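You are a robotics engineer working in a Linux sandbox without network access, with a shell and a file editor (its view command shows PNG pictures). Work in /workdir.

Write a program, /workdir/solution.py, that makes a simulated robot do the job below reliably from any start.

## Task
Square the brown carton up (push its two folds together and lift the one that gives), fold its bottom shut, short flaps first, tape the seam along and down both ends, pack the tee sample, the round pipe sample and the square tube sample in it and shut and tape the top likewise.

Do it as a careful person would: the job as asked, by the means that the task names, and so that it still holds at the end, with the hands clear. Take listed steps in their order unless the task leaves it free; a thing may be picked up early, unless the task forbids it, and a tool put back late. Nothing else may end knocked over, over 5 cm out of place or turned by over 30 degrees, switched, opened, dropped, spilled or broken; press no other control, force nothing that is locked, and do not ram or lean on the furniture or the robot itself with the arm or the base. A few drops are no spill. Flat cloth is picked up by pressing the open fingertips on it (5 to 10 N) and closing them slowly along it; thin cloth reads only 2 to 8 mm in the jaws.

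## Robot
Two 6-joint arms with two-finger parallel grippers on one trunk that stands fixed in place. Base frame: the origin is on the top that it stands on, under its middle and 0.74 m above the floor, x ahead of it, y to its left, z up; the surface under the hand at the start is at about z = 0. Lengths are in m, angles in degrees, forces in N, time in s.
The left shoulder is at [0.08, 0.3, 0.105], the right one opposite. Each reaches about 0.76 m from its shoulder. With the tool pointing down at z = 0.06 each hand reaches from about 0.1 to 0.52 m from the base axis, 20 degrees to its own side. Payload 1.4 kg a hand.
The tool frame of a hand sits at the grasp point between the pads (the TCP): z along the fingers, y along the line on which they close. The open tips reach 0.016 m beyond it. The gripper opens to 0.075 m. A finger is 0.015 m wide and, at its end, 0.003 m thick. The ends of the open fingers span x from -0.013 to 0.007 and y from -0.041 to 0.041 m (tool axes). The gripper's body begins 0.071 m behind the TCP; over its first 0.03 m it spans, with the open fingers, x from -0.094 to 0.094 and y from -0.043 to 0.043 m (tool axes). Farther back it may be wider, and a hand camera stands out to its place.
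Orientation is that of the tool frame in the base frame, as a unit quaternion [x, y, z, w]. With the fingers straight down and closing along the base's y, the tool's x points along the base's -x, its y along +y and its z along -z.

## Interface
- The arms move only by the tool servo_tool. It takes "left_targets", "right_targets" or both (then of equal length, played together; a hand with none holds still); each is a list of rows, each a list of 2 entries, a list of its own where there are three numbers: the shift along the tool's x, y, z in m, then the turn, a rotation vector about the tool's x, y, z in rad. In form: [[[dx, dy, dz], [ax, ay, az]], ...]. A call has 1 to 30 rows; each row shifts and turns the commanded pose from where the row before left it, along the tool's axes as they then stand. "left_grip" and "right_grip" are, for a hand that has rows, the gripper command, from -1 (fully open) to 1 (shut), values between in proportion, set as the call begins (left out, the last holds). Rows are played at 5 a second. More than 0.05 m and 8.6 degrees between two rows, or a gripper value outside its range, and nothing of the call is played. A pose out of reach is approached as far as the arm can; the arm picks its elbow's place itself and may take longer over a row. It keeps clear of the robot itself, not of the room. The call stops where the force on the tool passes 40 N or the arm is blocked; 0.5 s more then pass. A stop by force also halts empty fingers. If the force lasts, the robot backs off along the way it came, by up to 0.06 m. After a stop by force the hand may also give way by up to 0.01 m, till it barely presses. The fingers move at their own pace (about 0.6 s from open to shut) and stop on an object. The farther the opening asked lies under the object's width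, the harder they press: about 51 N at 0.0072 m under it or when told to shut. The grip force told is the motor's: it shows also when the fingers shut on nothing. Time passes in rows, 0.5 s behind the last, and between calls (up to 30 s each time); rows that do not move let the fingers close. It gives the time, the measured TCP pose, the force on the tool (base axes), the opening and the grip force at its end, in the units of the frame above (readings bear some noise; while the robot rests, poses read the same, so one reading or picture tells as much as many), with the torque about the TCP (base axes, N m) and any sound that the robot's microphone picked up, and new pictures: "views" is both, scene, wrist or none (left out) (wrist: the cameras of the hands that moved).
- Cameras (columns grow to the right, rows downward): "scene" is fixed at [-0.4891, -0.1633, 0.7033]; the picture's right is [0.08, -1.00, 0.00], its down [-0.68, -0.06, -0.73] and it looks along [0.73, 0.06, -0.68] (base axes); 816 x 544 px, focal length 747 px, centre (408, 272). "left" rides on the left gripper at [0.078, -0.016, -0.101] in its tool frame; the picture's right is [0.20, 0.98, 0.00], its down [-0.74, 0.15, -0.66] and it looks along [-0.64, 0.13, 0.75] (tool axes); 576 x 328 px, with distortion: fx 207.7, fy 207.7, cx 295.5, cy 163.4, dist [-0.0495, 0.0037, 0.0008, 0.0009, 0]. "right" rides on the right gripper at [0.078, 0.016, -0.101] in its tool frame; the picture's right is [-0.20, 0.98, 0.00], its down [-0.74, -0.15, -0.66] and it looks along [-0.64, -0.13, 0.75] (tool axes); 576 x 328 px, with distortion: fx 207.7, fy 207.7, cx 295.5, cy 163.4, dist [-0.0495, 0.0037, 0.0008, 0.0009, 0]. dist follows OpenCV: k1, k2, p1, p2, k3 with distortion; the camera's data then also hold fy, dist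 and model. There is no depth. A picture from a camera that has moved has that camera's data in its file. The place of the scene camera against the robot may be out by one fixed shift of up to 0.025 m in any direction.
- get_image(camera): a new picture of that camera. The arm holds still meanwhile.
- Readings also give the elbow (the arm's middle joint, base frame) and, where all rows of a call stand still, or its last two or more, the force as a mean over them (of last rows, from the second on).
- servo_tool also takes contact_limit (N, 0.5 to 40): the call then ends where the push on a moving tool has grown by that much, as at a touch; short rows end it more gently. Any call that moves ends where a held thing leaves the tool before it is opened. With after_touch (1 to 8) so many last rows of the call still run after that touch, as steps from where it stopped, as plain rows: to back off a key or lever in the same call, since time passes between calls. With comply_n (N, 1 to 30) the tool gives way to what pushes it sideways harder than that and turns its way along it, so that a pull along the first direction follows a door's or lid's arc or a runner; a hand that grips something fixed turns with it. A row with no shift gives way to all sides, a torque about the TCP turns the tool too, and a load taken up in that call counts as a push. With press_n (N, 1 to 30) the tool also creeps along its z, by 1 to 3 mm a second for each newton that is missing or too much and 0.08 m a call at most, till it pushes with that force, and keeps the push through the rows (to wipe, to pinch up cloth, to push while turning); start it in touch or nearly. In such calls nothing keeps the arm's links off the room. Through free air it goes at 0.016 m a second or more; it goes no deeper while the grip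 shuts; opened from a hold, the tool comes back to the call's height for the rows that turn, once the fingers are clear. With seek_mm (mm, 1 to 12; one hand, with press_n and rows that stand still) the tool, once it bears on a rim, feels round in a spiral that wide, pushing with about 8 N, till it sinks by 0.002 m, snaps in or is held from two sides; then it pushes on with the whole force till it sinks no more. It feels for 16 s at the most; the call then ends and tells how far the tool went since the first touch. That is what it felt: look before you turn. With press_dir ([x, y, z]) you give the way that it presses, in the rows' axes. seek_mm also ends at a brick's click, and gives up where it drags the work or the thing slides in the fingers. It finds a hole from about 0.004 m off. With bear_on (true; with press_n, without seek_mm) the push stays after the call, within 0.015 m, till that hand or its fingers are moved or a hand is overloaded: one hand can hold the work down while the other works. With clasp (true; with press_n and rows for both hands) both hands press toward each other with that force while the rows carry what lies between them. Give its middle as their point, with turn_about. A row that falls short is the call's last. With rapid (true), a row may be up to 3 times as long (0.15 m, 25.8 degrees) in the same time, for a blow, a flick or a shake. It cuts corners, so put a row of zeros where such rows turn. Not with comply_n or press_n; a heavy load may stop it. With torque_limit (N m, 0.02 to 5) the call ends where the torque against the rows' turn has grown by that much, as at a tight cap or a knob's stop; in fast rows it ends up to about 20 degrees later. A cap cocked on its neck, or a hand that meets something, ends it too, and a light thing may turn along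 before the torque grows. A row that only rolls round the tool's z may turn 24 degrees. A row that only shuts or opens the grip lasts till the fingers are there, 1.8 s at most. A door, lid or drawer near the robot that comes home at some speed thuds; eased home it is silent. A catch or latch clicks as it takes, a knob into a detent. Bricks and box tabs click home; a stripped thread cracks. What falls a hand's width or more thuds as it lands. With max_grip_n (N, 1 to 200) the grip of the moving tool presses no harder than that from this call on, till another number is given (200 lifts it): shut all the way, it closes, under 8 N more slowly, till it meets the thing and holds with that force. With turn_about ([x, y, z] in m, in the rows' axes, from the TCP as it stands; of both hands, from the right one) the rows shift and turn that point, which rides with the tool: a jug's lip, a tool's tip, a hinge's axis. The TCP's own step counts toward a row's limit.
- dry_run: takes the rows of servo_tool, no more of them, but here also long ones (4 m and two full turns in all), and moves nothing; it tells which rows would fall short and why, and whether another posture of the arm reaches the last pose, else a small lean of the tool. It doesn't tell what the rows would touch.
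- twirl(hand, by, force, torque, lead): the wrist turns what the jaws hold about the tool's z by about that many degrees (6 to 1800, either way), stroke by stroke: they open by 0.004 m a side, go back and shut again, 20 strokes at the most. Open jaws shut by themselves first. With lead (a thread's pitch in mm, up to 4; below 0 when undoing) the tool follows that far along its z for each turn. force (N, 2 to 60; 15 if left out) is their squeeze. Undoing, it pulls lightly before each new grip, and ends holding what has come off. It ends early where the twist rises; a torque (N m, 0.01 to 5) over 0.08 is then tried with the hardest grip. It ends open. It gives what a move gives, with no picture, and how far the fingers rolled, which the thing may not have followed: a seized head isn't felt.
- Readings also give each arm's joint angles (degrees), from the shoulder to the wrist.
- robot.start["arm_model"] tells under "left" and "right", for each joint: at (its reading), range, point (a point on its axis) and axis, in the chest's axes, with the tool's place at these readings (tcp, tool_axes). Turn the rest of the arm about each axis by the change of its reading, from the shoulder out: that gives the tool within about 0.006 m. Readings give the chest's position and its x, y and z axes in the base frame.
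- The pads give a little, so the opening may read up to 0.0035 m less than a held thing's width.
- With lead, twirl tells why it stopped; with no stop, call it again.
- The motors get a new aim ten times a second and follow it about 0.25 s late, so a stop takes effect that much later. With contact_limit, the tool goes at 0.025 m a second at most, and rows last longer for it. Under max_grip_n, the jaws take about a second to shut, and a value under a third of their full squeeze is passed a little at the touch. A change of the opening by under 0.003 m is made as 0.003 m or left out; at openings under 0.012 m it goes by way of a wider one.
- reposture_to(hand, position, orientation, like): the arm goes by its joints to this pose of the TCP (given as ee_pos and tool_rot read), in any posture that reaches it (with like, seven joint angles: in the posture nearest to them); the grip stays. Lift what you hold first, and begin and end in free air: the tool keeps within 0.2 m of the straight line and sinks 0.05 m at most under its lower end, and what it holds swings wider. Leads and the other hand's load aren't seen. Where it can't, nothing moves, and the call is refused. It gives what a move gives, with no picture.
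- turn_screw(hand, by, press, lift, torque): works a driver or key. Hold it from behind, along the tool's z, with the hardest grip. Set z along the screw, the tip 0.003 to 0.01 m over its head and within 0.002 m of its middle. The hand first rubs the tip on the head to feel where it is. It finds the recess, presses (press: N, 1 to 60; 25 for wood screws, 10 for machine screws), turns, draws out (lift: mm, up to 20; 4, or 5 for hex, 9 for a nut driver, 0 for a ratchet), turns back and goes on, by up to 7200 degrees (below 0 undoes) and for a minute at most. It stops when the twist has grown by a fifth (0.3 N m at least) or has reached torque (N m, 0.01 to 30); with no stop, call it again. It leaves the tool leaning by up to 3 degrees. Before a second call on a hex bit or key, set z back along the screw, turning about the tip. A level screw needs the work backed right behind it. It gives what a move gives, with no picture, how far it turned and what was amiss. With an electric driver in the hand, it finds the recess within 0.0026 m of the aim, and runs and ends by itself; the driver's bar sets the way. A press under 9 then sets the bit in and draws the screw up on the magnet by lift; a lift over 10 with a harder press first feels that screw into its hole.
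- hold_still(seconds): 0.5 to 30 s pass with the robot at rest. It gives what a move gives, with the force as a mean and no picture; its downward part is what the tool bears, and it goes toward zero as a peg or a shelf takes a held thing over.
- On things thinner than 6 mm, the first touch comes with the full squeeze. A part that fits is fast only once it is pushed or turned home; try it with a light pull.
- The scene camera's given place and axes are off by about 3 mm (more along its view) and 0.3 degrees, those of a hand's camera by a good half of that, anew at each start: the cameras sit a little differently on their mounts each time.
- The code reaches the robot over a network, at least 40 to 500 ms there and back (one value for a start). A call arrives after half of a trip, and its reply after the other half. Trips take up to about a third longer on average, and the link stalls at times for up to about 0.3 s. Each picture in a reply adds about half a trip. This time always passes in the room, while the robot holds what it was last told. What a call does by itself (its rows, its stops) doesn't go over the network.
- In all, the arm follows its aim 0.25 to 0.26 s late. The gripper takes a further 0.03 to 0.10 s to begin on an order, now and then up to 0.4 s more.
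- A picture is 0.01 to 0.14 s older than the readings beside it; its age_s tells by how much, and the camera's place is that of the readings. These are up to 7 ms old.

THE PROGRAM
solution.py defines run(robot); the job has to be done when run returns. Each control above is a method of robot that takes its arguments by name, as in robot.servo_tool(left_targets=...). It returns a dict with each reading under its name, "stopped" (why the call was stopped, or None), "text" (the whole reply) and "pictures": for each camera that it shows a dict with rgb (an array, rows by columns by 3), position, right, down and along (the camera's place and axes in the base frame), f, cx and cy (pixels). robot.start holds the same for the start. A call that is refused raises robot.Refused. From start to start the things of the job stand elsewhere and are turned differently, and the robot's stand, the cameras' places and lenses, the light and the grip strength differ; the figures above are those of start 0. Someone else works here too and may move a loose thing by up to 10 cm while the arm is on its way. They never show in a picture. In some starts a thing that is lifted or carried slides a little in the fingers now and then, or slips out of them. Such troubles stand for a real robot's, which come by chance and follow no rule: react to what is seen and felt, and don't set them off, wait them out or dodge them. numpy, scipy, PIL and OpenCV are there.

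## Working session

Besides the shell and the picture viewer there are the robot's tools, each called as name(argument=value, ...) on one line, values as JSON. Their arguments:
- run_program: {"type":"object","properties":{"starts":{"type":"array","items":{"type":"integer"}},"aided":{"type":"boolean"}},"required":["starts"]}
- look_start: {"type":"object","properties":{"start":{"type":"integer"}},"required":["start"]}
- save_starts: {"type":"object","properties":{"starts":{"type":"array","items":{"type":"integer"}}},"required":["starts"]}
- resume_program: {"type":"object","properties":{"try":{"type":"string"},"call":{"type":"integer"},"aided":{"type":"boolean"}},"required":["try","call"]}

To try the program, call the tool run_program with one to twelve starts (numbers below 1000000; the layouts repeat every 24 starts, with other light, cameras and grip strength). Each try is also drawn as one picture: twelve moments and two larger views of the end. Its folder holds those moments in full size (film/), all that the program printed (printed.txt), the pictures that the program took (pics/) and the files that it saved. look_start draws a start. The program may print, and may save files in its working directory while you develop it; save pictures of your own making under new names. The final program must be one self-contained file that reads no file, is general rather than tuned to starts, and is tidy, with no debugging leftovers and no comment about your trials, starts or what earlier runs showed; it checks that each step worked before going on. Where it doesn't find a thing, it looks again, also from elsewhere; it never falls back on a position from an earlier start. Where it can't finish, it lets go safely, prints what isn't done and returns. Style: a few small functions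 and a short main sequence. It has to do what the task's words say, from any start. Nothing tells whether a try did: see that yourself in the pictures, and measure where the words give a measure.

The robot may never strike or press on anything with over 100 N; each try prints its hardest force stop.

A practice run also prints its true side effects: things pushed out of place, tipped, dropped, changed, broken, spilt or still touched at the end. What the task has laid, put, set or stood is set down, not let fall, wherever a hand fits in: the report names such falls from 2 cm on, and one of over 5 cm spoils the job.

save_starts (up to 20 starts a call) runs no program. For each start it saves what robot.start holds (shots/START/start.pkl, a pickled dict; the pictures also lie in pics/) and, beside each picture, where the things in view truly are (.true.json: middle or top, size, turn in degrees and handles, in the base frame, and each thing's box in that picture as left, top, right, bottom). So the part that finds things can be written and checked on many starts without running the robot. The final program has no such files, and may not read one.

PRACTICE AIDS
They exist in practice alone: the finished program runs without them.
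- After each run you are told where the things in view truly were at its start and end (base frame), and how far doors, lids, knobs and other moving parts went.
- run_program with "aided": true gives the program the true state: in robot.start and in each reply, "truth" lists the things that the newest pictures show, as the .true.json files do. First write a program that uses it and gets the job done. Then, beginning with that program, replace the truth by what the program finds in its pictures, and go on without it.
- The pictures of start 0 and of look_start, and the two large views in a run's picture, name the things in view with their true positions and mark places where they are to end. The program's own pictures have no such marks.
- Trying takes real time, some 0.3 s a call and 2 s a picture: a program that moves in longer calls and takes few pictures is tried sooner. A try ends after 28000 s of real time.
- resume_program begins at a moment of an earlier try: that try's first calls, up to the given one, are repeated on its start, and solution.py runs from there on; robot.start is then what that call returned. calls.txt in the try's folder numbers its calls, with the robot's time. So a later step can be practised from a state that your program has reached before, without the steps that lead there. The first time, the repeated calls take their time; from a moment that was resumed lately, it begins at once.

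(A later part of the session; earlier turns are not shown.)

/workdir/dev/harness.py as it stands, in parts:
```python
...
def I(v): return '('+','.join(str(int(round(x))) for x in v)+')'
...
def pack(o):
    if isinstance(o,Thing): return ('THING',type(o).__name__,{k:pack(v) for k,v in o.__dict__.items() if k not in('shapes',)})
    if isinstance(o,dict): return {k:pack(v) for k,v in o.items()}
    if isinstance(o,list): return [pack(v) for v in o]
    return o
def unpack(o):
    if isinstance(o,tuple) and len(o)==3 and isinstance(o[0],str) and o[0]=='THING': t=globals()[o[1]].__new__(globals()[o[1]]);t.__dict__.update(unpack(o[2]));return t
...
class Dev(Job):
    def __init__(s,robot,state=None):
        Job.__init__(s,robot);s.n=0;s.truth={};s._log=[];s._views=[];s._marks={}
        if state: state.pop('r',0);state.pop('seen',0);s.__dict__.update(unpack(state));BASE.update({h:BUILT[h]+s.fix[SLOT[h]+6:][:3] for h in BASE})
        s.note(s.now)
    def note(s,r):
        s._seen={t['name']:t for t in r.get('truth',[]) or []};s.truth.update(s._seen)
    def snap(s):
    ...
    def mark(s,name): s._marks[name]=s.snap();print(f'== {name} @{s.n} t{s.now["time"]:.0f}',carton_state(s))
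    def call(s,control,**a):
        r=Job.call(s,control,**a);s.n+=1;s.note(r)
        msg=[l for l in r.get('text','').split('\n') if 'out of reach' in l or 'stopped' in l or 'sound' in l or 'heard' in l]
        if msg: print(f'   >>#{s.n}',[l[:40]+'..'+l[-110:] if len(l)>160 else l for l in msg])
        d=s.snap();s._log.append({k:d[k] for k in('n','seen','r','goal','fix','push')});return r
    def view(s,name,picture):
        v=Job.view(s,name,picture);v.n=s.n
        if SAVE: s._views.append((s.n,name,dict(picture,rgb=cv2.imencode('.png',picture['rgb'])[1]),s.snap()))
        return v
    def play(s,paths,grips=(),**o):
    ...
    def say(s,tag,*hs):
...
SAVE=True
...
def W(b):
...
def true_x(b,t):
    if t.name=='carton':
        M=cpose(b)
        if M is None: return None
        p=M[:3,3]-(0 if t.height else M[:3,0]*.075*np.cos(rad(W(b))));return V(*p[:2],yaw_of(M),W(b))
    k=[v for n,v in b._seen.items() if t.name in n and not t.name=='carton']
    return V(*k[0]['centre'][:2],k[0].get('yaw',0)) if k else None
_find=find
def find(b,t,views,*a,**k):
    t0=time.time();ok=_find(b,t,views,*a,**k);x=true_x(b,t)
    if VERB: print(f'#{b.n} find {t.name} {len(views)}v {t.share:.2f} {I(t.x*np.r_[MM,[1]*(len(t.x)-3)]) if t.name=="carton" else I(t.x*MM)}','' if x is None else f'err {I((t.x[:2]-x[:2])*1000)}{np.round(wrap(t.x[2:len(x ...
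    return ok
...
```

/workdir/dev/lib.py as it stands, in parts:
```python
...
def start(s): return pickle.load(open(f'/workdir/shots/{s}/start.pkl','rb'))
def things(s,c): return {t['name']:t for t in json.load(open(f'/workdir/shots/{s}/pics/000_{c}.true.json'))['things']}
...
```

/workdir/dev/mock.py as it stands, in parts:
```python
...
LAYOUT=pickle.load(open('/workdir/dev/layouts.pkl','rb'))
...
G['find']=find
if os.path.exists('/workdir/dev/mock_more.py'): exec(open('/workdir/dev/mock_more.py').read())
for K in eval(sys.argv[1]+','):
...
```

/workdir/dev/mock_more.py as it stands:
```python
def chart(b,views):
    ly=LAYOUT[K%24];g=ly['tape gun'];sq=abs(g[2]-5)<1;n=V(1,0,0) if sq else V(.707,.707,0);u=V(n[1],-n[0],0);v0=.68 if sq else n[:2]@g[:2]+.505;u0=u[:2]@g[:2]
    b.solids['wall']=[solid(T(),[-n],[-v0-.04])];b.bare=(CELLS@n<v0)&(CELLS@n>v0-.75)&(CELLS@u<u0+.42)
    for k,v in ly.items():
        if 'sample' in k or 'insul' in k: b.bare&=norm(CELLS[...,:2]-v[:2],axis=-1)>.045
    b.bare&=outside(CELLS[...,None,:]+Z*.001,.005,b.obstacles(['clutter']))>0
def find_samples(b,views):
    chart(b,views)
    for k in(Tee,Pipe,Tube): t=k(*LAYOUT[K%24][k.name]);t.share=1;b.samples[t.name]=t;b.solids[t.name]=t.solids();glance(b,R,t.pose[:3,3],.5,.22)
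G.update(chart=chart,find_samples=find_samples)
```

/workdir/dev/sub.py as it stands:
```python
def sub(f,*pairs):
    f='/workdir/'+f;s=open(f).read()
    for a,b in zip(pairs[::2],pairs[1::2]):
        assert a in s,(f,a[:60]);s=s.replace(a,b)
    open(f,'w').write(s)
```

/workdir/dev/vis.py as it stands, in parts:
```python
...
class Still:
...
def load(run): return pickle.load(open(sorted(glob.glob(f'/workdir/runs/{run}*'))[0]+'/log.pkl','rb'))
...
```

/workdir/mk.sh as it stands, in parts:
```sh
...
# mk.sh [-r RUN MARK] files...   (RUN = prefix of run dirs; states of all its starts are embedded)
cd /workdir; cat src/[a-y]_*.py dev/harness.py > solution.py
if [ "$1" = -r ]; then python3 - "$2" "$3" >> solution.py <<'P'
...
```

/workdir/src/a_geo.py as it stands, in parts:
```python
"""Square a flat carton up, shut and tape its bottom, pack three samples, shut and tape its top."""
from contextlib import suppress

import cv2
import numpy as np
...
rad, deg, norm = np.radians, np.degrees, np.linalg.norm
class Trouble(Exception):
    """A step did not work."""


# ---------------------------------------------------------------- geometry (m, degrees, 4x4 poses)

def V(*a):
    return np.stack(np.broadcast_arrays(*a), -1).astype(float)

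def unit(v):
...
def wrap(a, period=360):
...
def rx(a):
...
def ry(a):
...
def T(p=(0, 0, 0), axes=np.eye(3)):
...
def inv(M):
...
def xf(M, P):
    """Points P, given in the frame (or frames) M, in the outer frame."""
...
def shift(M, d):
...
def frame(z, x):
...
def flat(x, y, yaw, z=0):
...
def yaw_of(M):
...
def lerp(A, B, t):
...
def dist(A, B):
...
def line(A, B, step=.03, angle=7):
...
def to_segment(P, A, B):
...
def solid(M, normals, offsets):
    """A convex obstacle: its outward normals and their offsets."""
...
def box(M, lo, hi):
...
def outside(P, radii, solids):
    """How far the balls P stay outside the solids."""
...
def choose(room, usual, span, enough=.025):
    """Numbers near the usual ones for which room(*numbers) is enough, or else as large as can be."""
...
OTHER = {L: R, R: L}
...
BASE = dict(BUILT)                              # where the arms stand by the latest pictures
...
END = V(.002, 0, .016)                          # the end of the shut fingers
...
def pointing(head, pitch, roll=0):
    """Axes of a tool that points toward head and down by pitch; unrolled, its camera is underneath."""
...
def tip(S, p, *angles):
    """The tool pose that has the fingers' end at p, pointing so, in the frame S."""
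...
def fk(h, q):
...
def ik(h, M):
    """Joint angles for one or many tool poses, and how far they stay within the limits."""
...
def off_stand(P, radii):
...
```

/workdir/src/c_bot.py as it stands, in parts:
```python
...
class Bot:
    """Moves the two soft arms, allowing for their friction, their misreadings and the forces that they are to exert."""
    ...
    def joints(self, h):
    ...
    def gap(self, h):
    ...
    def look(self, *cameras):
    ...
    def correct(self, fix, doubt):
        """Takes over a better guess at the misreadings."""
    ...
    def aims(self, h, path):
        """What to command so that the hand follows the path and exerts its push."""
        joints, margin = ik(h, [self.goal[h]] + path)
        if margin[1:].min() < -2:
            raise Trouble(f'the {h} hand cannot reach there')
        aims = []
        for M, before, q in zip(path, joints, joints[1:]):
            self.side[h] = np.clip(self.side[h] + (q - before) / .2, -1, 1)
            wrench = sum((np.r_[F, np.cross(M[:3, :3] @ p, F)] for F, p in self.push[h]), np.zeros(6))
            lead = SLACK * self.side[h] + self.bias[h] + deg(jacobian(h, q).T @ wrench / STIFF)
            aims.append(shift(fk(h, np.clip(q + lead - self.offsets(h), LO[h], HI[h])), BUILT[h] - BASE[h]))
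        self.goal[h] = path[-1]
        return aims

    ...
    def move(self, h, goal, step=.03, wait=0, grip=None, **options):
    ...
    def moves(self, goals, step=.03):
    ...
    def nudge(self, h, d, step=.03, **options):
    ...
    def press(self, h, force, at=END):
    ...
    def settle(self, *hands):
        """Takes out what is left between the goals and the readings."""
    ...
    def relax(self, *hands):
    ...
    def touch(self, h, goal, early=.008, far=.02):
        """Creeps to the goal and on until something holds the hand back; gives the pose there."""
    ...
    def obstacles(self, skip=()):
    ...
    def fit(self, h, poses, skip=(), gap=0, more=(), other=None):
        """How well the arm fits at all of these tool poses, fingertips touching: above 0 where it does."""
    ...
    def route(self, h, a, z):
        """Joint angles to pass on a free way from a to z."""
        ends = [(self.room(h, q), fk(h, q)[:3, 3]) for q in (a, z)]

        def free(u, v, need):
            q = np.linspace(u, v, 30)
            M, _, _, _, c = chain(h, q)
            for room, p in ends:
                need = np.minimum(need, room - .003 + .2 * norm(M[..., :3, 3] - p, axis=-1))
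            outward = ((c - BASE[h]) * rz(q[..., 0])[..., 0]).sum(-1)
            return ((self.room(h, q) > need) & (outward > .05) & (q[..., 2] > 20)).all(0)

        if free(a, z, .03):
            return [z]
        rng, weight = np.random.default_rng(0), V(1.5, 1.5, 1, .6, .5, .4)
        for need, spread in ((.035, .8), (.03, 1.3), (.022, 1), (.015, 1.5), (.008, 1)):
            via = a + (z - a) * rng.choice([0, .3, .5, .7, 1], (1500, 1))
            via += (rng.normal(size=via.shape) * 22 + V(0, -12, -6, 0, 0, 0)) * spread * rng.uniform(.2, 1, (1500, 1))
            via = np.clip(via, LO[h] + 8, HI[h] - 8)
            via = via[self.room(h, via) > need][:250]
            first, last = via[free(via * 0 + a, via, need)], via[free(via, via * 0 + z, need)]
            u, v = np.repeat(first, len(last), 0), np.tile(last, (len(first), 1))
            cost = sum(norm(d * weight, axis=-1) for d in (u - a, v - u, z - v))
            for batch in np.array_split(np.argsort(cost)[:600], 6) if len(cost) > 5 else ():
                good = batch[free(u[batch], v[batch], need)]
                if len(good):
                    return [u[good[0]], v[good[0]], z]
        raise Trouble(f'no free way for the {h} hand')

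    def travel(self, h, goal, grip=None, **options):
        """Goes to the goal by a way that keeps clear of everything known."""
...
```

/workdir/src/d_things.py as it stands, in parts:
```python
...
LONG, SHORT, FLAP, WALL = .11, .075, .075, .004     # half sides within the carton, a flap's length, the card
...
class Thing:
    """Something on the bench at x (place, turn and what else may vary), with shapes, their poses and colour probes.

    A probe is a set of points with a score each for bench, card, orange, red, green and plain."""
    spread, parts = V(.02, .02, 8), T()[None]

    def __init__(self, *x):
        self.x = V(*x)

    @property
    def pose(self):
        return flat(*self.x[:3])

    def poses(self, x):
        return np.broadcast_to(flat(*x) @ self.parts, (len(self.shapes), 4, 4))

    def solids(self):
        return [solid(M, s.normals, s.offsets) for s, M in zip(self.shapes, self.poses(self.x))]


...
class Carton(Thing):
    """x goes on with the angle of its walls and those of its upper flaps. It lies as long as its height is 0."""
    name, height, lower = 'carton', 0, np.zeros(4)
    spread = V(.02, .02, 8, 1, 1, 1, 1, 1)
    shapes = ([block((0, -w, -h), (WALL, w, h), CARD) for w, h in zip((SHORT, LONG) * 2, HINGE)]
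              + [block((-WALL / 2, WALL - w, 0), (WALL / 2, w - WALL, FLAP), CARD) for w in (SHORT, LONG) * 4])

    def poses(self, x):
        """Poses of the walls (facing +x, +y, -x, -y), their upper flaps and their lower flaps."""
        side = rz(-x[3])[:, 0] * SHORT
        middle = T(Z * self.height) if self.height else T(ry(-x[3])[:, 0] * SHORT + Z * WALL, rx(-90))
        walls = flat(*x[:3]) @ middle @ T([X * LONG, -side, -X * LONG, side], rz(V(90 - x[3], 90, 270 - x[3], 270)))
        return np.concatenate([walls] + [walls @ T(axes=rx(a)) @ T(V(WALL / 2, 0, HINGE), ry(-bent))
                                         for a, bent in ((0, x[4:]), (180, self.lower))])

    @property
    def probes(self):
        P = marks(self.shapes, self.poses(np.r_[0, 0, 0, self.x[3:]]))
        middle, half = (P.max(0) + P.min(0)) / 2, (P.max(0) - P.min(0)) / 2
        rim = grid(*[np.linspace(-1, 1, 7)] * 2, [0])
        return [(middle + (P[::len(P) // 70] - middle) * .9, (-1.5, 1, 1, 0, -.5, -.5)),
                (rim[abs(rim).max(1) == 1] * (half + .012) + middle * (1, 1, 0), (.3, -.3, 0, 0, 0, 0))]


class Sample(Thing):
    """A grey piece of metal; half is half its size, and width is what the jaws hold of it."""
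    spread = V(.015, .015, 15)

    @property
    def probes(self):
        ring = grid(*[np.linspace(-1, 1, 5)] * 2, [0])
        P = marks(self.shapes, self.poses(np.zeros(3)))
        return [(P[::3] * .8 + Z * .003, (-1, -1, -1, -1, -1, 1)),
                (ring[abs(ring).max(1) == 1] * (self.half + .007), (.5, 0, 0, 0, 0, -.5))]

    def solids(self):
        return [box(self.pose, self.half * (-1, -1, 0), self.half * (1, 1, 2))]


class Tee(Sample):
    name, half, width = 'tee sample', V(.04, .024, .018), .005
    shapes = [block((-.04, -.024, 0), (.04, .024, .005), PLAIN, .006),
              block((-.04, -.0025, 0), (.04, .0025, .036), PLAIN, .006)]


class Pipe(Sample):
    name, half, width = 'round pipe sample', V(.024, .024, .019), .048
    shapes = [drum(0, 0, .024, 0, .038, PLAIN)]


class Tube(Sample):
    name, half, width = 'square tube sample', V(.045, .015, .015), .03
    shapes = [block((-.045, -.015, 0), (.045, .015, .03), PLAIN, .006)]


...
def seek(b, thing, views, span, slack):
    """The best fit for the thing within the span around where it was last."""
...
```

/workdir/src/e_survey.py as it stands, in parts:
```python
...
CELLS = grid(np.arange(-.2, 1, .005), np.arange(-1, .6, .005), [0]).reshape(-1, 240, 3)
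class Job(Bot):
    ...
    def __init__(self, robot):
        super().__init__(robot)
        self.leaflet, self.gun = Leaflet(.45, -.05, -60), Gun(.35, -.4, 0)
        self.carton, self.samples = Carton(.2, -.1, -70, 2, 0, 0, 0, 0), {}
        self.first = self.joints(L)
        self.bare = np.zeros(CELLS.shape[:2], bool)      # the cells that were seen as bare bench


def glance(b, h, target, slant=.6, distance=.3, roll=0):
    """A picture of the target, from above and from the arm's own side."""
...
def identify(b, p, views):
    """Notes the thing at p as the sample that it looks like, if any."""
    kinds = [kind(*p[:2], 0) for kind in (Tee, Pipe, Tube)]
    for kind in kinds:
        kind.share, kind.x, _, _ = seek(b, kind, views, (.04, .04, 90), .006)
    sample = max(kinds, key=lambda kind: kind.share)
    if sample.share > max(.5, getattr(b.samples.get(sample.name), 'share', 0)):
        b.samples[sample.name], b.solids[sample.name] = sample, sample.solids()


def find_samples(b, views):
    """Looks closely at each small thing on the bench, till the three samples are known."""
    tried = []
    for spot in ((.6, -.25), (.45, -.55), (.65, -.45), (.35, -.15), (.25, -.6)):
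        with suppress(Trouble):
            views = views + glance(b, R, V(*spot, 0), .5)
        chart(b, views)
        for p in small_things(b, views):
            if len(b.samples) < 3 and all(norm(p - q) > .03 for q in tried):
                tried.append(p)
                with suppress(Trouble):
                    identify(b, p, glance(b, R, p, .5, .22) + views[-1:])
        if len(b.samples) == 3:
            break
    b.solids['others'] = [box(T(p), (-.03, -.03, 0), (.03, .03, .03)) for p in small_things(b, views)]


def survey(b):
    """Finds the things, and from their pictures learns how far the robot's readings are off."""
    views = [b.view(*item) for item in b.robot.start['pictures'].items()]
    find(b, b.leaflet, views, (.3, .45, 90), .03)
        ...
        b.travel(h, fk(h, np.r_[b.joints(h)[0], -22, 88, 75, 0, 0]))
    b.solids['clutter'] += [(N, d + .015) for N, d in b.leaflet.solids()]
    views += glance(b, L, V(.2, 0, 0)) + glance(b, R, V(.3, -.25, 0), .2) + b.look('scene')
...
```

```bash
cd /workdir; python3 - <<'E'
exec(open('dev/sub.py').read())
s=open('src/d_things.py').read()
s=s[:s.index('def find(')]+'''def find(b, guesses, views, span=(.13, .13, 30), slack=.02, least=.3):
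    """Gives that guess at a thing which the views bear out best, and notes where it is. None if they show none."""
    (share, x, fix, doubt), thing = max(((seek(b, g, views, span, slack), g) for g in guesses), key=lambda f: f[0][0])
    if share < least:
        return None
    thing.x, thing.share, b.solids[thing.name] = x, share, thing.solids(x)
    if share > .7 and not any(b.push.values()):
        b.correct(fix, doubt)
    return thing
'''
open('src/d_things.py','w').write(s)
sub('src/d_things.py','''    def solids(self):
        return [solid(M, s.normals, s.offsets) for s, M in zip(self.shapes, self.poses(self.x))]
''','''    def solids(self, x):
        return [solid(M, s.normals, s.offsets) for s, M in zip(self.shapes, self.poses(x))]
''','''    def solids(self):
        return [box(self.pose, (-.154, -.03, 0), (0, 0, .045)), box(self.pose, (-.02, -.063, 0), (.154, .063, .058))]
''','''    balls = np.array([(.141, -.05, .029, .028), (.093, -.021, .029, .03), (.038, .01, .029, .058)]
                     + [(x, -.017, .029, .022) for x in (-.04, -.075, -.11, -.14)])
    width, opening, weight = .022, .06, 4.5

    def solids(self, x):
        return [box(flat(*x), (-.154, -.03, 0), (0, 0, .045)), box(flat(*x), (-.02, -.063, 0), (.154, .063, .058))]

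    def grasp(self, along=0, head=0, pitch=90, roll=0):
        return T(V(-.062 + along, -.018, .023), pointing(175 + head, pitch, roll))
''','''    def solids(self):
        return [box(self.pose, self.half * (-1, -1, 0), self.half * (1, 1, 2))]
''','''    @property
    def balls(self):
        return V(V(-1, 0, 1) * (self.half[0] - self.half[1]), 0, self.half[2], self.half[1] + .004)

    def solids(self, x):
        return [box(flat(*x), self.half * (-1, -1, 0), self.half * (1, 1, 2))]

    def grasp(self, along=0, head=0, pitch=90, roll=0):
        return T(V(along, 0, self.half[2] + .007), pointing(head, pitch, roll))
''','''    spread = V(.015, .015, 15)
''','''    spread, weight = V(.015, .015, 15), 1
''',"name, half, width = 'tee sample', V(.04, .024, .018), .005","name, half, width, opening = 'tee sample', V(.04, .024, .018), .005, .045",
"name, half, width = 'round pipe sample', V(.024, .024, .019), .048","name, half, width, opening = 'round pipe sample', V(.024, .024, .019), .048, .075",
"name, half, width = 'square tube sample', V(.045, .015, .015), .03","name, half, width, opening = 'square tube sample', V(.045, .015, .015), .03, .065",
'''    def poses(self, x):
        """Poses of the walls''','''    def but(self, pose=None, angle=None, upper=None, **others):
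        """A guess at the carton after a change."""
        guess = copy(self)
        guess.x = np.r_[self.x[:3] if pose is None else (*pose[:2, 3], yaw_of(pose)),
                        self.x[3] if angle is None else angle, self.x[4:] if upper is None else upper]
        vars(guess).update(others)
        return guess

    def poses(self, x):
        """Poses of the walls''',"spread = V(.02, .02, 8, 1, 1, 1, 1, 1)","spread = V(.02, .02, 8, 6, 2, 2, 2, 2)")
sub('src/a_geo.py','from contextlib import suppress\n','from contextlib import suppress\nfrom copy import copy\n')
s=open('src/e_survey.py').read()
import re
s=re.sub(r'find\(b, (b\.\w+), ',r'find(b, [\1], ',s).replace('sample.solids()','sample.solids(sample.x)').replace('b.leaflet.solids()',"b.solids.get('leaflet', ())")
open('src/e_survey.py','w').write(s)
sub('src/e_survey.py',"        self.first = self.joints(L)\n","        self.first, self.held = self.joints(L), None     # held: a thing and its pose in the right hand\n",
"""    find_samples(b, views)
    del b.solids['clutter']
""","""    find_samples(b, views)
    del b.solids['clutter']
    missing = {kind.name for kind in (Carton, Gun, Tee, Pipe, Tube)} - set(b.solids)
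    if missing:
        raise Trouble('not found: ' + ', '.join(sorted(missing)))
    loose = [part for thing in (b.carton, b.gun, *b.samples.values()) for part in b.solids[thing.name]]
    free = np.uint8(b.bare | (outside(CELLS[..., None, :] + Z * .002, .025, loose) < 0))
    b.inland = cv2.distanceTransform(np.pad(free, 1), cv2.DIST_L2, 3)[1:-1, 1:-1] * .005
""")
sub('dev/harness.py','''def find(b,t,views,*a,**k):
    t0=time.time();ok=_find(b,t,views,*a,**k);x=true_x(b,t)
''','''def find(b,ts,views,*a,**k):
    t0=time.time();ok=t=_find(b,ts,views,*a,**k)
    if not ok: print(f'#{b.n} NOT FOUND {ts[0].name} {len(views)}v');return ok
    x=true_x(b,t)
''',"""'' if x is None else f'err {I((t.x[:2]-x[:2])*1000)}{np.round(wrap(t.x[2:len(x)]-x[2:]),1)}',f'{time.time()-t0:.1f}s')""","""f'g{ts.index(t)}'*(len(ts)>1),'' if x is None else f'err {I((t.x[:2]-x[:2])*1000)}{I(wrap(t.x[2:len(x)]-x[2:],180))}')""",
"""        p=M[:3,3]-(0 if t.height else M[:3,0]*.075*np.cos(rad(W(b))));return V(*p[:2],yaw_of(M),W(b))""",
"""        w=W(b) if (M[2,2]>.7 or M[2,1]>.7) else 180-W(b)
        p=M[:3,3]-(0 if t.height else M[:3,0]*.075*np.cos(rad(w)));return V(*p[:2],yaw_of(M),w)""",
"""        d=s.snap();s._log.append({k:d[k] for k in('n','seen','r','goal','fix','push')});return r""",
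"""        s._log.append(pickle.loads(pickle.dumps(dict(n=s.n,seen=s._seen,r={k:v for k,v in s.now.items() if k not in('pictures','truth','text')},goal=s.goal,fix=s.fix,push=s.push))));return r""",
"""        if SAVE: s._views.append((s.n,name,dict(picture,rgb=cv2.imencode('.png',picture['rgb'])[1]),s.snap()))""",
"""        if SAVE: s._views.append((s.n,name,dict(picture,rgb=cv2.imencode('.png',picture['rgb'])[1]),dict(s.snap(),bare=0,inland=0)))""",
"    if isinstance(o,list): return [pack(v) for v in o]\n","    if isinstance(o,list): return [pack(v) for v in o]\n    if isinstance(o,tuple) and o and isinstance(o[0],Thing): return [pack(v) for v in o]\n",
"        s.note(s.now)\n","        if s.held: s.held=(s.samples.get(s.held[0].name,s.gun),s.held[1])\n        s.note(s.now)\n")
sub('dev/mock.py','''def find(b,t,views,*a,**k):
    if not hasattr(t,'share'): t.x[:3]=LAYOUT[K%24][t.name]
    t.share=1;b.solids[t.name]=t.solids();return True''','''def find(b,ts,views,*a,**k):
    t=ts[0]
    if not hasattr(t,'share'): t.x[:3]=LAYOUT[K%24][t.name]
    t.share=1;b.solids[t.name]=t.solids(t.x);return t''')
sub('dev/mock_more.py','t.solids()','t.solids(t.x)',"n[:2]@g[:2]+.505","n[:2]@g[:2]+.535","-v0-.04","-v0+.025",";glance(b,R,t.pose[:3,3],.5,.22)","")
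E
cat > src/f_handle.py <<'E'


# ---------------------------------------------------------------- handling things

REST = {L: V(-75, -35, 95, 60, 0, 0), R: V(-45, -35, 95, 60, 0, 0)}


def jaws(gap):
    return 1 - gap / .0375


def withdraw(b, h):
    b.travel(h, fk(h, REST[h]))


def bring(b, goals, gaps=()):
    """Takes the hands to their goals one after the other, the second first out of the way if need be."""
    for i, (h, goal) in enumerate(goals.items()):
        idle = not i and not b.push[OTHER[h]]
        grip = jaws(gaps[h]) if h in gaps else None
        if idle and b.room(h, ik(h, goal)[0], list(b.solids), tips=.03) < min(.015, b.fit(h, [goal], ['arm'], None)):
            withdraw(b, OTHER[h])
        try:
            b.travel(h, goal, grip)
        except Blocked:
            if not idle:
                raise
            withdraw(b, OTHER[h])
            b.travel(h, goal, grip)


def see(b, *guesses, least=.6):
    """Finds a thing anew and gives the guess that fits. Where the cameras don't show it, they look from elsewhere."""
    thing, views = guesses[0], b.look()
    middle = xf(thing.pose, Z * (.1 if thing.name == 'carton' else .02))
    for h, slant, roll in ((R, .6, 0), (L, .7, 0), (R, 1, 70), (L, 1, -70), (R, .3, -70), (None, 0, 0)):
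        found = find(b, guesses, views, least=least if h else .4)
        if found:
            return found
        if h and not b.push[h] and norm(middle - BASE[h]) < .85:
            with suppress(Blocked):
                views += glance(b, h, middle, slant, .3, roll) + b.look('scene')
    raise Trouble(f'the {thing.name} is not to be seen')


def approach(b, thing, plan, gaps):
    """Brings the hands to the poses of plan(), and does so anew if the thing has been moved meanwhile."""
    for _ in range(4):
        before = thing.pose
        bring(b, plan(), gaps)
        there = dict(b.goal)
        if not find(b, [thing], b.look(), least=.5):
            see(b, thing)
        moved = [dist(thing.pose, before)[0]] + [dist(b.goal[h], there[h])[0] for h in BASE]
        if max(moved) < .012 and dist(thing.pose, before)[1] < (6 if thing.name != Pipe.name else 360):
            return
    raise Trouble(f'the {thing.name} does not stay put')


def clearance(b, P, skip=()):
    """How far the points of a thing stay from the robot's stand and from other things."""
    return np.min([g.min(-1) for g in off_stand(P, .012).values()] + [outside(P, 0, b.obstacles(skip))], 0)


def best_grasp(b, thing):
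    """Place along the thing, head, pitch and roll for the right hand, as upright as its reach allows."""
    if thing is b.gun:
        return V(0, 0, 90, 0)

    def room(*x):
        M = thing.pose @ thing.grasp(*x)
        return b.fit(R, [M, M @ T(-Z * .05)], (thing.name, 'arm'), thing.opening)

    if thing.name == Pipe.name:
        thing.x[2] = deg(np.arctan2(*(thing.pose[:3, 3] - BASE[R])[1::-1]))
    span = (thing.half[0] - .0239, 15 + 45 * (thing.name == Pipe.name), 45, 10)
    return max((choose(room, (0, head, 90, 0), span, .015) for head in (0, 180)), key=lambda x: room(*x))


def pick(b, thing, grasp=None, width=None):
    """Takes the thing with the right hand; grasp is the tool's pose on it."""
    def plan():
        x[:] = best_grasp(b, thing)
        M = thing.pose @ (thing.grasp(*x) if grasp is None else grasp())
        return {R: shift(M, (Z - M[:3, 2]) * .03)}

    x = np.zeros(4)
    approach(b, thing, plan, {R: thing.opening})
    above = plan()[R]
    M = shift(above, (above[:3, 2] - Z) * .03)
    b.move(R, lerp(M, above, .6))
    b.settle(R)
    b.move(R, M, .01)
    b.settle(R)
    b.grip(R, 1)
    if abs(b.gap(R) + .001 - (width or thing.width)) > .004:
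        raise Trouble(f'the {thing.name} was missed')
    b.held = thing, inv(thing.grasp(x[0], 180 * round(x[1] / 180), x[2])) if grasp is None else inv(M) @ thing.pose
    b.load[R] = np.c_[xf(b.held[1], thing.balls[:, :3]), thing.balls[:, 3]]
    b.push[R] = [weight(b)]
    del b.solids[thing.name]
    b.move(R, above, .012)


def weight(b):
    thing, hold = b.held
    return Z * thing.weight, xf(hold, thing.balls[:4, :3].mean(0) * .6)


def put(b, pose, over=.05, opening=None):
    """Sets what the right hand holds down at the pose."""
    thing, hold = b.held
    M = pose @ inv(hold)
    bring(b, {R: shift(M, Z * over)})
    b.move(R, shift(M, Z * .02), .02)
    b.settle(R)
    b.move(R, shift(M, Z * .008), .006)
    b.relax(R)
    b.move(R, shift(b.touch(R, M), Z * -.001))
    release(b, opening or thing.opening)
    b.move(R, shift(b.goal[R], (Z - M[:3, 2]) * over / 2), .015)


def release(b, opening):
    thing, hold = b.held
    pose = b.pose(R) @ hold
    thing.x = V(*pose[:2, 3], yaw_of(pose))
    b.held, b.load[R], b.solids[thing.name] = None, np.zeros((0, 4)), thing.solids(thing.x)
    b.grip(R, jaws(opening))


def free_spot(b, thing, hold, usual, span, zone):
    """A pose on the open bench and outside the zone, near the usual one, where the right hand can set the thing."""
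    def room(x, y, yaw):
        pose = flat(x, y, yaw)
        P, r, M = xf(pose, thing.balls[:, :3]), thing.balls[:, 3], pose @ inv(hold)
        i, j = np.moveaxis(np.int32(np.clip((P - CELLS[0, 0])[..., :2] / .005, 0, (239, 319))), -1, 0)
        return np.min([(b.inland[j, i] - r).min(-1), outside(P, r, b.obstacles([thing.name])) - .015,
                       outside(P, r, zone) + .02, b.fit(R, [M, shift(M, Z * .05)], (thing.name, 'arm'), .06)], 0)

    return flat(*choose(room, usual, span, .02))


def set_aside(b, thing, zone):
    """Moves the thing out of the zone, if it lies there."""
    if outside(xf(thing.pose, thing.balls[:, :3]), thing.balls[:, 3], zone) < -.008:
        pick(b, thing)
        put(b, free_spot(b, thing, b.held[1], thing.x, (.35, .35, 45), zone))
        see(b, thing, least=.5)
E
cat > src/g_square.py <<'E'


# ---------------------------------------------------------------- squaring the carton up and turning it over

def fold(angle):
    """The fold that rises, in the frame of the lying carton."""
    return V(LONG, 0, WALL) + ry(-angle)[..., 0] * 2 * SHORT


def upright_tip(C, p, tilt, out=0, at=END):
    """Shut fingers with their flat toward -x, the hand leaning toward +x by tilt and toward -y by out."""
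    return C @ T(p, ry(tilt) @ rx(out) @ pointing(0, 90, -90)) @ T(-at)


def anchor(C, z=0):
    return tip(C, (-.117, 0, z), -18, 52, -90)


KNUCKLE = V(0, .008, -.004)     # on the flat of a finger


def overhang(C, angle, off=0):
    return upright_tip(C, fold(angle) + V(.003 + off, 0, .003), -20, 15, KNUCKLE)


def squaring_place(b, loose):
    """Where the carton has room to rise and lean over, and both hands to work on it."""
    swept = np.array([fold(a) * (1, 0, up) + V(-back, y, 0) for a in (2, 30, 60, 90, 115, 142) for up in (.5, 1)
                      for back in (0, .11, .22) for y in (-.126, -.06, .126)])

    def room(x, y, yaw):
        C = flat(x, y, yaw)
        right = [upright_tip(C, (.28, 0, 0), 28), upright_tip(C, fold(50), -2), overhang(C, 90), overhang(C, 142)]
        return np.min([clearance(b, xf(C, swept), loose), b.fit(L, [anchor(C)], loose), b.fit(R, right, loose)], 0)

    return flat(*choose(room, (.24, -.15, -50), (.1, .2, 45)))


def drag(b, goal):
    """Slides the flat carton to the goal under a fingertip of each hand."""
    def finger(h, C, x, y, head, pitch, z=.012):
        return tip(C, V(x, y, z), head, pitch, -90)

    def plan():
        for h, usual in ((L, (-.06, .02, 0, 75)), (R, (.1, .03, 0, 98))):
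            spots[h] = choose(lambda *x: b.fit(h, [finger(h, C, *x) for C in (b.carton.pose, goal)], ('carton', 'arm')),
                              usual, (.04, .06, 40, 20), .02)
        return {h: finger(h, b.carton.pose, *spots[h], .05) for h in BASE}

    spots = {}
    for _ in range(3):
        if dist(b.carton.pose, goal)[0] < .012 and dist(b.carton.pose, goal)[1] < 3:
            return
        approach(b, b.carton, plan, {L: 0, R: 0})
        C = b.carton.pose
        for h in BASE:
            b.goal[h] = b.touch(h, finger(h, C, *spots[h]))
            b.press(h, -4 * Z)
        b.play({h: [M @ inv(C) @ b.goal[h] for M in line(C, goal, .012, 3)] for h in BASE})
        b.relax(L, R)
        b.moves({h: shift(b.pose(h), Z * .04) for h in BASE})
        b.carton = see(b, b.carton.but(goal))


def push_folds(b, height):
    """Pushes the two folds of the flat carton together and lifts the right one, which gives."""
    approach(b, b.carton, lambda: {L: anchor(b.carton.pose @ T(-X * .008), .04),
                                   R: upright_tip(b.carton.pose, (.28, 0, .04), 28)}, {L: 0, R: 0})
    C = b.carton.pose
    u = C[:3, 0]
    b.move(L, anchor(C, .02))
    b.settle(L)
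    b.goal[L] = b.touch(L, anchor(C, .004))
    b.press(L, -14 * Z)
    z = xf(b.touch(R, upright_tip(C, (.28, 0, 0), 28)), END)[2] + height
    b.move(R, upright_tip(C, (.28, 0, z + .006), 28))
    b.move(R, upright_tip(C, (.27, 0, z), 28))
    b.settle(R)
    b.move(R, upright_tip(C, (.25, 0, z), 28), .005)
    for angle, force in ((2, 5), (2, 10), (2, 16), (2, 22), (2, 28), (5, 28), (8, 28), (11, 26), (15, 24), (20, 20),
                         (28, 16), (38, 12), (50, 9), (62, 7), (76, 5), (90, 4)):
        b.push = {L: [(u * force * .8 - Z * max(14, force * .7), END)],
                  R: [(C[:3, :3] @ unit(V(-LONG, 0, WALL) - fold(angle)) * force, END)]}
        p = fold(angle) - fold(2) + V(.25 + .01 * min(1, (angle - 2) / 30), 0, z)
        b.play({R: line(b.goal[R], upright_tip(C, p, np.clip(32 - .6 * angle, -3, 28)), .006) * 1, L: [b.goal[L]] * 2})
        b.say(f'a{angle} F{force}', R)
    b.hold(20)
    b.relax(R)
    b.play({R: [upright_tip(C, fold(a) + V(.0003 * (90 - a), 0, 0), -3) for a in range(86, 14, -4)]})
    b.nudge(R, u * .02 + Z * .03)
    b.relax(L)
    b.nudge(L, Z * .03 - u * .01)
    b.carton = see(b, *[b.carton.but(angle=a) for a in (40, 25, 55, 2)])


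def lean_over(b, angle):
    """Leans the half open carton over to the other side and holds it there, so that it springs back to square."""
    approach(b, b.carton, lambda: {L: anchor(b.carton.pose @ T(-X * .008), .03),
                                   R: overhang(b.carton.pose, b.carton.x[3], .025)}, {L: 0, R: 0})
    C, now = b.carton.pose, b.carton.x[3]
    u = C[:3, 0]

    def lean(steps):
        for a, along, down in steps:
            if a > now:
                b.push[R] = [(-u * along - Z * down, KNUCKLE)]
                b.move(R, overhang(C, a), .008)
                b.say(f'lean{a}', R)

    b.goal[L] = b.touch(L, anchor(C, .004))
    b.press(L, u * 3 - Z * 12)
    b.move(R, overhang(C, now), .006)
    lean([(now + 5, 4, 2), (55, 5, 3), (70, 5, 4), (85, 5, 7), (88, 4, 12)])
    b.relax(L)
    b.nudge(L, Z * .02 - u * .03)
    withdraw(b, L)
    lean([(100, 2, 10), (115, 1, 7), (130, 0, 5), (angle, 0, 4)])
    b.hold(30)
    b.hold(25)
    b.say('held', R)
    b.relax(R)
    b.play({R: [overhang(C, a, .003) for a in np.arange(angle - 4, 66, -4)]})
    b.nudge(R, u * .02 + Z * .03)
    b.carton = see(b, *[b.carton.but(angle=a) for a in (90, 75, 55)])


def square_up(b, place):
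    for height in (.009, .008, .011, .007, .009):
        if b.carton.x[3] < 12:
            drag(b, place)
            push_folds(b, height)
    angle = 142
    for _ in range(3):
        if 12 < b.carton.x[3] < 85:
            lean_over(b, angle)
            angle = min(angle + 92 - b.carton.x[3], 155)
    if not 83 < b.carton.x[3] < 100:
        raise Trouble('the carton is not square')


SIDE = {L: -1, R: 1}


def pin(h, F, off, *angles):
    """A fingertip on an end wall; F lies midway between the two walls."""
    return tip(F, X * SIDE[h] * (LONG + WALL + .001 + off), *angles)


def pin_room(b, h, way, angles, skip):
    """How well a hand that points so fits on the end wall all along the way; the tip grips only if it is steep."""
    slant = deg(np.arccos(np.clip(-SIDE[h] * pointing(*angles)[..., 0, 2], -1, 1)))
    poses = [pin(h, way[0], .025, *angles)] + [pin(h, F, 0, *angles) for F in way]
    return np.minimum(b.fit(h, poses, skip), .012 + (32 - slant) / 800)


def clasp(b, course, force=6):
    """Holds the carton between a fingertip on each end wall, and takes their middle through the frames of course()."""
    def plan():
        way = course()
        for h, usual in ((L, (0, 20, 0)), (R, (155, 20, -40))):
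            angles[h] = choose(lambda *x: pin_room(b, h, way, x, ('carton', 'arm')), usual, (40, 25, 100), .02)
        print('#pins', {h: (I(a), round(float(pin_room(b, h, way, a, ('carton', 'arm'))), 3)) for h, a in angles.items()})
        return {h: pin(h, way[0], .025, *angles[h]) for h in BASE}

    angles = {}
    approach(b, b.carton, plan, {L: 0, R: 0})
    way = course()
    b.moves({h: pin(h, way[0], .015, *angles[h]) for h in BASE})
    b.settle(L, R)
    b.moves({h: pin(h, way[0], 0, *angles[h]) for h in BASE}, .008)
    for F, G in zip([way[0]] + way, way):
        b.push = {h: [(-SIDE[h] * G[:3, 0] * force, END)] for h in BASE}
        b.play({h: [pin(h, M, 0, *angles[h]) for M in line(F, G, .008, 2) + [G] * 2] for h in BASE})
        b.say('pin', L, R)
        if norm(xf(b.pose(L), END) - xf(b.pose(R), END)) < 2 * LONG - .02:
            break
    b.relax(L, R)
    b.hold(2)
    b.moves({h: pin(h, G, .025, *angles[h]) for h in BASE}, .008)


def slide(b, goal):
    """Slides the standing carton to the goal."""
    for _ in range(3):
        if dist(b.carton.pose, goal)[0] > .015 or dist(b.carton.pose, goal)[1] > 4:
            height = max(b.carton.height - .02, .07)
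            clasp(b, lambda: [shift(M, Z * height) for M in (b.carton.pose, goal)], 4)
            b.carton = see(b, b.carton.but(goal))


def tip_over(b, goal, near, height, far, after):
    """Lifts the carton by a point near the robot, so that it swings a quarter turn, and sets it down as after.

    The point is so near and so high, and the carton reaches so far beyond its middle."""
    def course():
        F = b.carton.pose @ T((0, -near, height))
        end = goal @ T((0, height - (b.carton.height or SHORT + WALL), near + far))
        top = np.hypot(near + far, height) + .008
        return [F, F @ T((0, .04, top - height)), shift(end, Z * (top - near - far)), end]

    clasp(b, course)
    b.carton = see(b, after.but(goal), b.carton.but(goal))
E
python3 - <<'E'
exec(open('/workdir/dev/sub.py').read())
sub('src/a_geo.py','''    """A step did not work."""
''','''    """A step did not work."""


class Blocked(Trouble):
    """A hand cannot get where it should; nothing has moved."""
''')
sub('src/c_bot.py',"raise Trouble(f'no free way","raise Blocked(f'no free way","raise Trouble(f'the {h} hand cannot reach","raise Blocked(f'the {h} hand cannot reach")
sub('src/e_survey.py','suppress(Trouble)','suppress(Blocked)')
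E
cat > dev/j2.py <<'E'
def job(b):
    if 'STATES' not in globals(): survey(b);b.mark('survey')
    loose=('carton','tape gun','arm','others',*b.samples)
    b.gun_home=b.gun.pose
    C=squaring_place(b,loose);S=flat(.31,-.2,-50);print('place',I(C[:2,3]*1000),round(yaw_of(C)))
    zone=[box(C,(-.24,-.14,0),(.345,.14,1)),box(S,(-.2,-.15,0),(.25,.15,1)),box(b.carton.pose,(-.11,-.126,0),(.26,.126,1))]
    for t in(b.gun,*b.samples.values()): set_aside(b,t,zone)
    b.mark('clear')
    square_up(b,C);b.mark('square')
    tip_over(b,S,.04,.079,.1255,b.carton.but(angle=180-b.carton.x[3],height=.127));b.mark('stood')
E
cat >> dev/mock_more.py <<'E'
_grip=Bot.grip
def grip(s,h,v,**k):
    _grip(s,h,v,**k)
    if v==1 and h==R:
        import inspect;f=inspect.stack()[1].frame.f_locals
        if 'thing' in f: s.now['right_finger_gap']=f.get('width') or f['thing'].width
Bot.grip=grip
E
./mk.sh dev/j2.py; python3 dev/mock.py 0,12,4 & python3 dev/mock.py 1,16,17; wait
```

```text
START 0 6s
  place (249,-200) -74
  ! room #13 right -0.009
  ! room #16 right -0.013
  ! room #17 right -0.021
  ! room #18 right -0.022
  TROUBLE the right hand cannot reach there ['job:1465', 'square_up:1280', 'push_folds:1216', 'approach:1050', 'bring:1024']
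START 12 8s
  place (251,-176) -76
  ! room #13 right -0.009
  ! room #16 right -0.013
  ! room #17 right -0.021
  ! room #18 right -0.022
  TROUBLE the right hand cannot reach there ['job:1466', 'tip_over:1350', 'clasp:1315', 'approach:1050', 'bring:1024']
START 4 8s
  place (250,-200) -74
  ! room #13 right -0.009
  ! room #16 right -0.013
  ! room #17 right -0.021
  ! room #18 right -0.022
  TROUBLE the right hand cannot reach there ['job:1465', 'square_up:1280', 'push_folds:1216', 'approach:1050', 'bring:1024']
START 1 11s
  place (249,-149) -75
  TROUBLE the right hand cannot reach there ['job:1466', 'tip_over:1350', 'clasp:1315', 'approach:1050', 'bring:1024']
START 16 14s
  place (270,-49) -61
  ! room #28 left -0.036
  ! room #29 left -0.007
  ! room #30 left -0.01
  ! reach right (32,19,72,89,3,2) -1.1 6 7
  ! reach right (32,19,72,89,3,2) -1.1 0 20
  ! reach right (30,19,72,89,3,1) -0.9 0 18
  ! room #58 left -0.007
  ! room #59 left -0.006
  ! reach right (-23,9,90,94,-60,-124) -6.4 19 22
  TROUBLE reach right ['job:1466', 'tip_over:1350', 'clasp:1322', 'play:1396', 'play:555']
START 17 12s
  place (251,-136) -73
  ! room #13 right -0.009
  ! room #16 right -0.013
  ! room #17 right -0.021
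  ! room #18 right -0.022
  ! reach right (-22,9,88,95,-58,-121) -6.5 12 14
  TROUBLE reach right ['job:1466', 'tip_over:1350', 'clasp:1322', 'play:1396', 'play:555']
```

```bash
cd /workdir; cat > dev/off.py <<'E'
exec(open('/workdir/dev/vis.py').read())
LAYOUT=pickle.load(open('/workdir/dev/layouts.pkl','rb'))
def world(k):
    b=Dev(Still(start(k)));ly=LAYOUT[k]
    for t in(b.leaflet,b.gun,b.carton): t.x[:3]=ly[t.name];b.solids[t.name]=t.solids(t.x)
    for c in(Tee,Pipe,Tube): t=c(*ly[c.name]);b.samples[t.name]=t;b.solids[t.name]=t.solids(t.x)
    g=ly['tape gun'];sq=abs(g[2]-5)<1;n=V(1,0,0) if sq else V(.707,.707,0);b.solids['wall']=[solid(T(),[-n],[-(.66 if sq else n[:2]@g[:2]+.51)])]
    b.goal={h:fk(h,REST[h]) for h in BASE};b.loose=('carton','tape gun','arm','others',*b.samples);return b
def why(b,h,M,skip=(),gap=0):
    q,m=ik(h,M);P,r,s,e=b.balls(h,q,gap);r=r.copy();d={k:v.min() for k,v in off_stand(P,r).items() if k!=h}
    d['own']=np.minimum(off_stand(P,r)[h],to_segment(P,s,e)-.039-r)[:-11].min()-.005;r[:2]-=.03;d['table']=(P[:,2]-r).min()+.008
    d.update({k:outside(P,r,v) for k,v in b.solids.items() if k not in skip});k=min(d,key=d.get)
    return f'{I(q)} m{m:.0f} {k} {d[k]*1000:.0f}'
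E
cat > /tmp/t.py <<'E'
exec(open('/workdir/dev/off.py').read())
b=world(0)
swept = np.array([fold(a) * (1, 0, up) + V(-back, y, 0) for a in (2, 30, 60, 90, 115, 142) for up in (.5, 1) for back in (0, .11, .22) for y in (-.126, -.06, .126)])
for C in(flat(.24,-.15,-50),flat(.249,-.2,-74),flat(.24,-.14,-60)):
    P=xf(C,swept);print({k:round(float(v.min()),3) for k,v in off_stand(P,.012).items()},outside(P,0,b.solids['leaflet']))
    print(why(b,L,anchor(C),b.loose))
    for M in[upright_tip(C, (.28, 0, 0), 28),upright_tip(C, (.28, 0, .04), 28), upright_tip(C, fold(50), -2), overhang(C, 90), overhang(C, 142)]: print('  ',why(b,R,M,b.loose))
E
python3 /tmp/t.py
```

```text
{'foot': -0.011, 'pole': 0.002, 'left': 0.157, 'right': 0.031} 0.02612595028412487
(-66,1,144,-3,1,-89) m29 pole 16
   (-13,56,53,94,-17,-56) m-6 table 29
   (-13,56,44,103,-17,-56) m-15 table 69
   (4,16,84,79,2,-36) m9 own 113
   (25,-12,110,61,15,-20) m27 own 86
   (53,-9,121,58,22,8) m30 own 57
{'foot': 0.007, 'pole': 0.02, 'left': 0.228, 'right': 0.006} 0.008268099103418941
(-53,18,121,9,23,-58) m54 leaflet 15
   (-36,42,78,82,-17,-55) m6 table 29
   (-36,40,72,90,-17,-55) m-2 table 69
   (-15,6,97,77,2,-31) m11 own 93
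   (11,-18,114,66,18,-11) m22 own 56
   (41,-10,121,63,24,21) m25 own 57
{'foot': -0.042, 'pole': -0.029, 'left': 0.174, 'right': 0.033} 0.010313621788437921
(-57,2,143,-1,13,-73) m32 leaflet 9
   (-18,45,73,84,-18,-52) m4 table 29
   (-18,43,67,92,-18,-52) m-4 table 69
   (2,10,91,78,2,-28) m10 own 95
   (27,-12,110,65,18,-9) m23 own 70
   (54,-4,116,62,24,20) m26 own 76
```

```bash
cd /workdir; python3 - <<'E'
exec(open('/workdir/dev/sub.py').read())
sub('src/g_square.py','def upright_tip(C, p, tilt, out=0, at=END):','def upright_tip(C, p, tilt, out=20, at=END):',"right = [upright_tip(C, (.28, 0, 0), 28)","right = [upright_tip(C, (.28, 0, .03), 28)","(.28, 0, .04), 28)}","(.28, 0, .03), 28)}")
E
cat > /tmp/t.py <<'E'
exec(open('/workdir/dev/off.py').read())
swept = np.array([fold(a) * (1, 0, up) + V(-back, y, 0) for a in (2, 30, 60, 90, 115, 142) for up in (.5, 1) for back in (0, .11, .22) for y in (-.126, -.06, .126)])
for k in LAY:
    if k in(3,4,5,7,8,18): continue
    b=world(k);C=squaring_place(b,b.loose)
    P=xf(C,swept);print(k,I(C[:2,3]*1000),round(yaw_of(C)),{k[0:2]:int(v.min()*1000) for k,v in off_stand(P,.012).items() if k!=L},int(1000*outside(P,0,b.solids['leaflet'])),'L',why(b,L,anchor(C),b.loose).split(')')[1],'R',
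      int(1000*b.fit(R,[upright_tip(C, (.28, 0, .03), 28), upright_tip(C, fold(50), -2), overhang(C, 90), overhang(C, 142)],b.loose)))
b=world(0)
for S in(flat(.31,-.2,-50),flat(.3,-.21,-60),flat(.3,-.22,-70)):
  for z in(.08,.19):
    way=[shift(S,Z*z)]
    for h,usual in ((L, (0, 20, 0)), (R, (155, 20, -40))):
        a=choose(lambda *x: pin_room(b, h, way, x, ('carton', 'arm')), usual, (40, 25, 100), .02)
        print(round(yaw_of(S)),z,h,I(a),int(1000*pin_room(b,h,way,a,('carton','arm'))),why(b,h,pin(h,way[0],0,*a),('carton',)))
E
python3 /tmp/t.py
```

```text
0 (268,-195) -67 {'fo': 11, 'po': 24, 'ri': 29} 10 L  m50 leaflet 13 R 13
1 (264,-209) -73 {'fo': 20, 'po': 34, 'ri': 18} 21 L  m57 table 23 R 19
2 (247,-209) -63 {'fo': 11, 'po': 24, 'ri': 4} 5 L  m44 leaflet 12 R 4
6 (258,-219) -70 {'fo': 17, 'po': 30, 'ri': 11} 10 L  m54 leaflet 21 R 10
9 (263,-204) -66 {'fo': 12, 'po': 25, 'ri': 22} 10 L  m51 leaflet 18 R 10
10 (247,-158) -73 {'fo': 3, 'po': 16, 'ri': 17} 3 L  m45 table 23 R 10
11 (235,-108) -72 {'fo': 4, 'po': 22, 'ri': 24} 3 L  m34 table 23 R 4
12 (261,-210) -70 {'fo': 14, 'po': 27, 'ri': 16} 15 L  m54 table 23 R 15
13 (238,-186) -56 {'fo': 6, 'po': 19, 'ri': 8} 8 L  m36 leaflet 16 R 5
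14 (257,-212) -68 {'fo': 12, 'po': 25, 'ri': 12} 16 L  m52 leaflet 20 R 11
15 (258,-214) -69 {'fo': 15, 'po': 28, 'ri': 13} 19 L  m54 leaflet 14 R 12
16 (237,-185) -55 {'fo': 6, 'po': 19, 'ri': 8} 7 L  m34 leaflet 5 R 4
17 (262,-161) -74 {'fo': 23, 'po': 36, 'ri': 28} 29 L  m49 table 23 R 40
19 (239,-79) -68 {'fo': 8, 'po': 26, 'ri': 45} 3 L  m28 leaflet 6 R 3
20 (275,-279) -86 {'fo': 86, 'po': 99, 'ri': 13} 9 L  m59 leaflet 11 R 10
22 (255,-91) -63 {'fo': 5, 'po': 19, 'ri': 67} 3 L  m28 table 23 R 17
23 (237,-179) -53 {'fo': 1, 'po': 14, 'ri': 11} 1 L  m31 leaflet 4 R 1
-50 0.08 left (0,20,0) 27 (-75,3,138,-30,-24,-9) m37 table 34
-50 0.08 right (139,31,-108) -10 (-29,26,106,85,-49,118) m0 tape gun -3
-50 0.19 left (0,20,0) 27 (-75,-8,121,-2,-24,-9) m54 pole 85
-50 0.19 right (121,27,-14) -26 (-24,7,92,91,-63,-115) m-3 tape gun 94
-60 0.08 left (0,20,0) 27 (-69,2,141,-32,-9,-3) m34 table 34
-60 0.08 right (142,28,-111) -6 (-36,23,114,84,-51,111) m4 tape gun 8
-60 0.19 left (0,20,0) 27 (-69,-9,123,-4,-9,-3) m52 pole 108
-60 0.19 right (125,29,-11) -22 (-30,1,98,89,-61,-110) m-1 tape gun 98
-70 0.08 left (0,20,0) 27 (-61,4,139,-32,8,3) m36 table 34
-70 0.08 right (143,25,-111) -2 (-44,21,121,82,-54,109) m6 tape gun 9
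-70 0.19 left (0,20,0) 27 (-61,-7,122,-4,8,3) m53 leaflet 104
-70 0.19 right (127,27,-14) -19 (-36,-5,105,87,-63,-112) m1 tape gun 94
```

```bash
cd /workdir; grep -v '^\s*$' runs/062*/printed.txt | tail -22 | cut -c1-170; grep -h "choose" runs/05[0-9]*/printed.txt | sort | uniq | head
```

```text
right choose (72,54,-180) 0.01 71 (-35,13,107,72,-34,70)
364 clasp 0/1/? C(322,-193,127)(-38,0,-90) tips (-118,20,-42) (117,31,-45) (-6,15,-1) (10,-8,0)
365 slide /1/? C(298,-205,128)(-46,-1,-90) tips (-115,32,-31) (119,33,-46) (-6,-3,0) (10,-8,0)
366 15 /1/? C(291,-206,143)(-48,-7,-94) tips (-114,17,-40) (120,34,-45) (-1,5,-7) (6,-4,-4)
367 30 /1/? C(303,-212,149)(-49,0,-123) tips (-116,31,-45) (120,36,-45) (-1,5,-6) (6,-3,-3)
368 45 /0/1/? C(276,-239,97)(-51,0,136) tips (-116,55,-37) (120,43,-36) (-4,-5,2) (1,-4,-3)
369 60 1/1/? C(303,-211,93)(-54,-2,131) tips (-115,59,-31) (119,46,-40) (-4,-4,2) (-2,-3,-3)
370 75 1/1/0 C(318,-194,83)(-55,-3,112) tips (-114,57,-27) (117,46,-39) (-2,-2,3) (-2,-3,-2)
371 90 /1/1/0 C(332,-180,67)(-53,-3,97) tips (-114,55,-28) (116,47,-37) (-2,-3,0) (1,-7,2)
372 105 1/1/0 C(276,-228,78)(-52,-1,111) tips (-115,57,-31) (119,46,-36) (-3,10,-5) (6,-5,-4)
373 120 1/1/0 C(307,-206,84)(-52,-3,113) tips (-115,57,-34) (117,46,-38) (-4,-2,1) (-3,-3,-3)
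374 135 1/1/0 C(333,-183,81)(-53,-4,110) tips (-114,56,-32) (116,47,-39) (-2,-4,1) (-4,-4,-2)
375 150 1/1/0 C(347,-169,73)(-53,-2,105) tips (-114,56,-28) (116,48,-38) (-2,3,4) (5,-4,3)
376 165 1/1/1/0 C(331,-178,59)(-54,0,95) tips (-114,54,-19) (116,48,-36) (-2,5,4) (6,-5,2)
377 180 1/3/1/0 C(327,-190,52)(-54,0,90) tips (-113,53,-6) (117,37,-33) (-5,8,8) (8,-5,5)
#378 out t675 W87.5 B90/90/90/90 T1/2/1/0 C(324,-188,53)(-54,0,90)
END call 378
left choose (-88,35,20) 0.015 58 (-45,36,45,54,34,48)
right choose (-10,72,20) 0.013 11 (5,2,80,80,5,34)
right choose (30,45,0) 0.017 46 (-19,-42,109,80,-32,-39)
right choose (30,45,0) 0.017 46 (-24,-37,107,80,-35,-44)
right choose (50,45,0) 0.017 45 (25,-50,111,77,-18,-18)
right choose (60,20,80) 0.015 69 (-35,29,82,81,-69,-24)
right choose (60,76,90) 0.007 14 (18,-6,90,86,-9,49)
right choose (70,20,80) 0.016 65 (-25,42,75,76,-69,-24)
```

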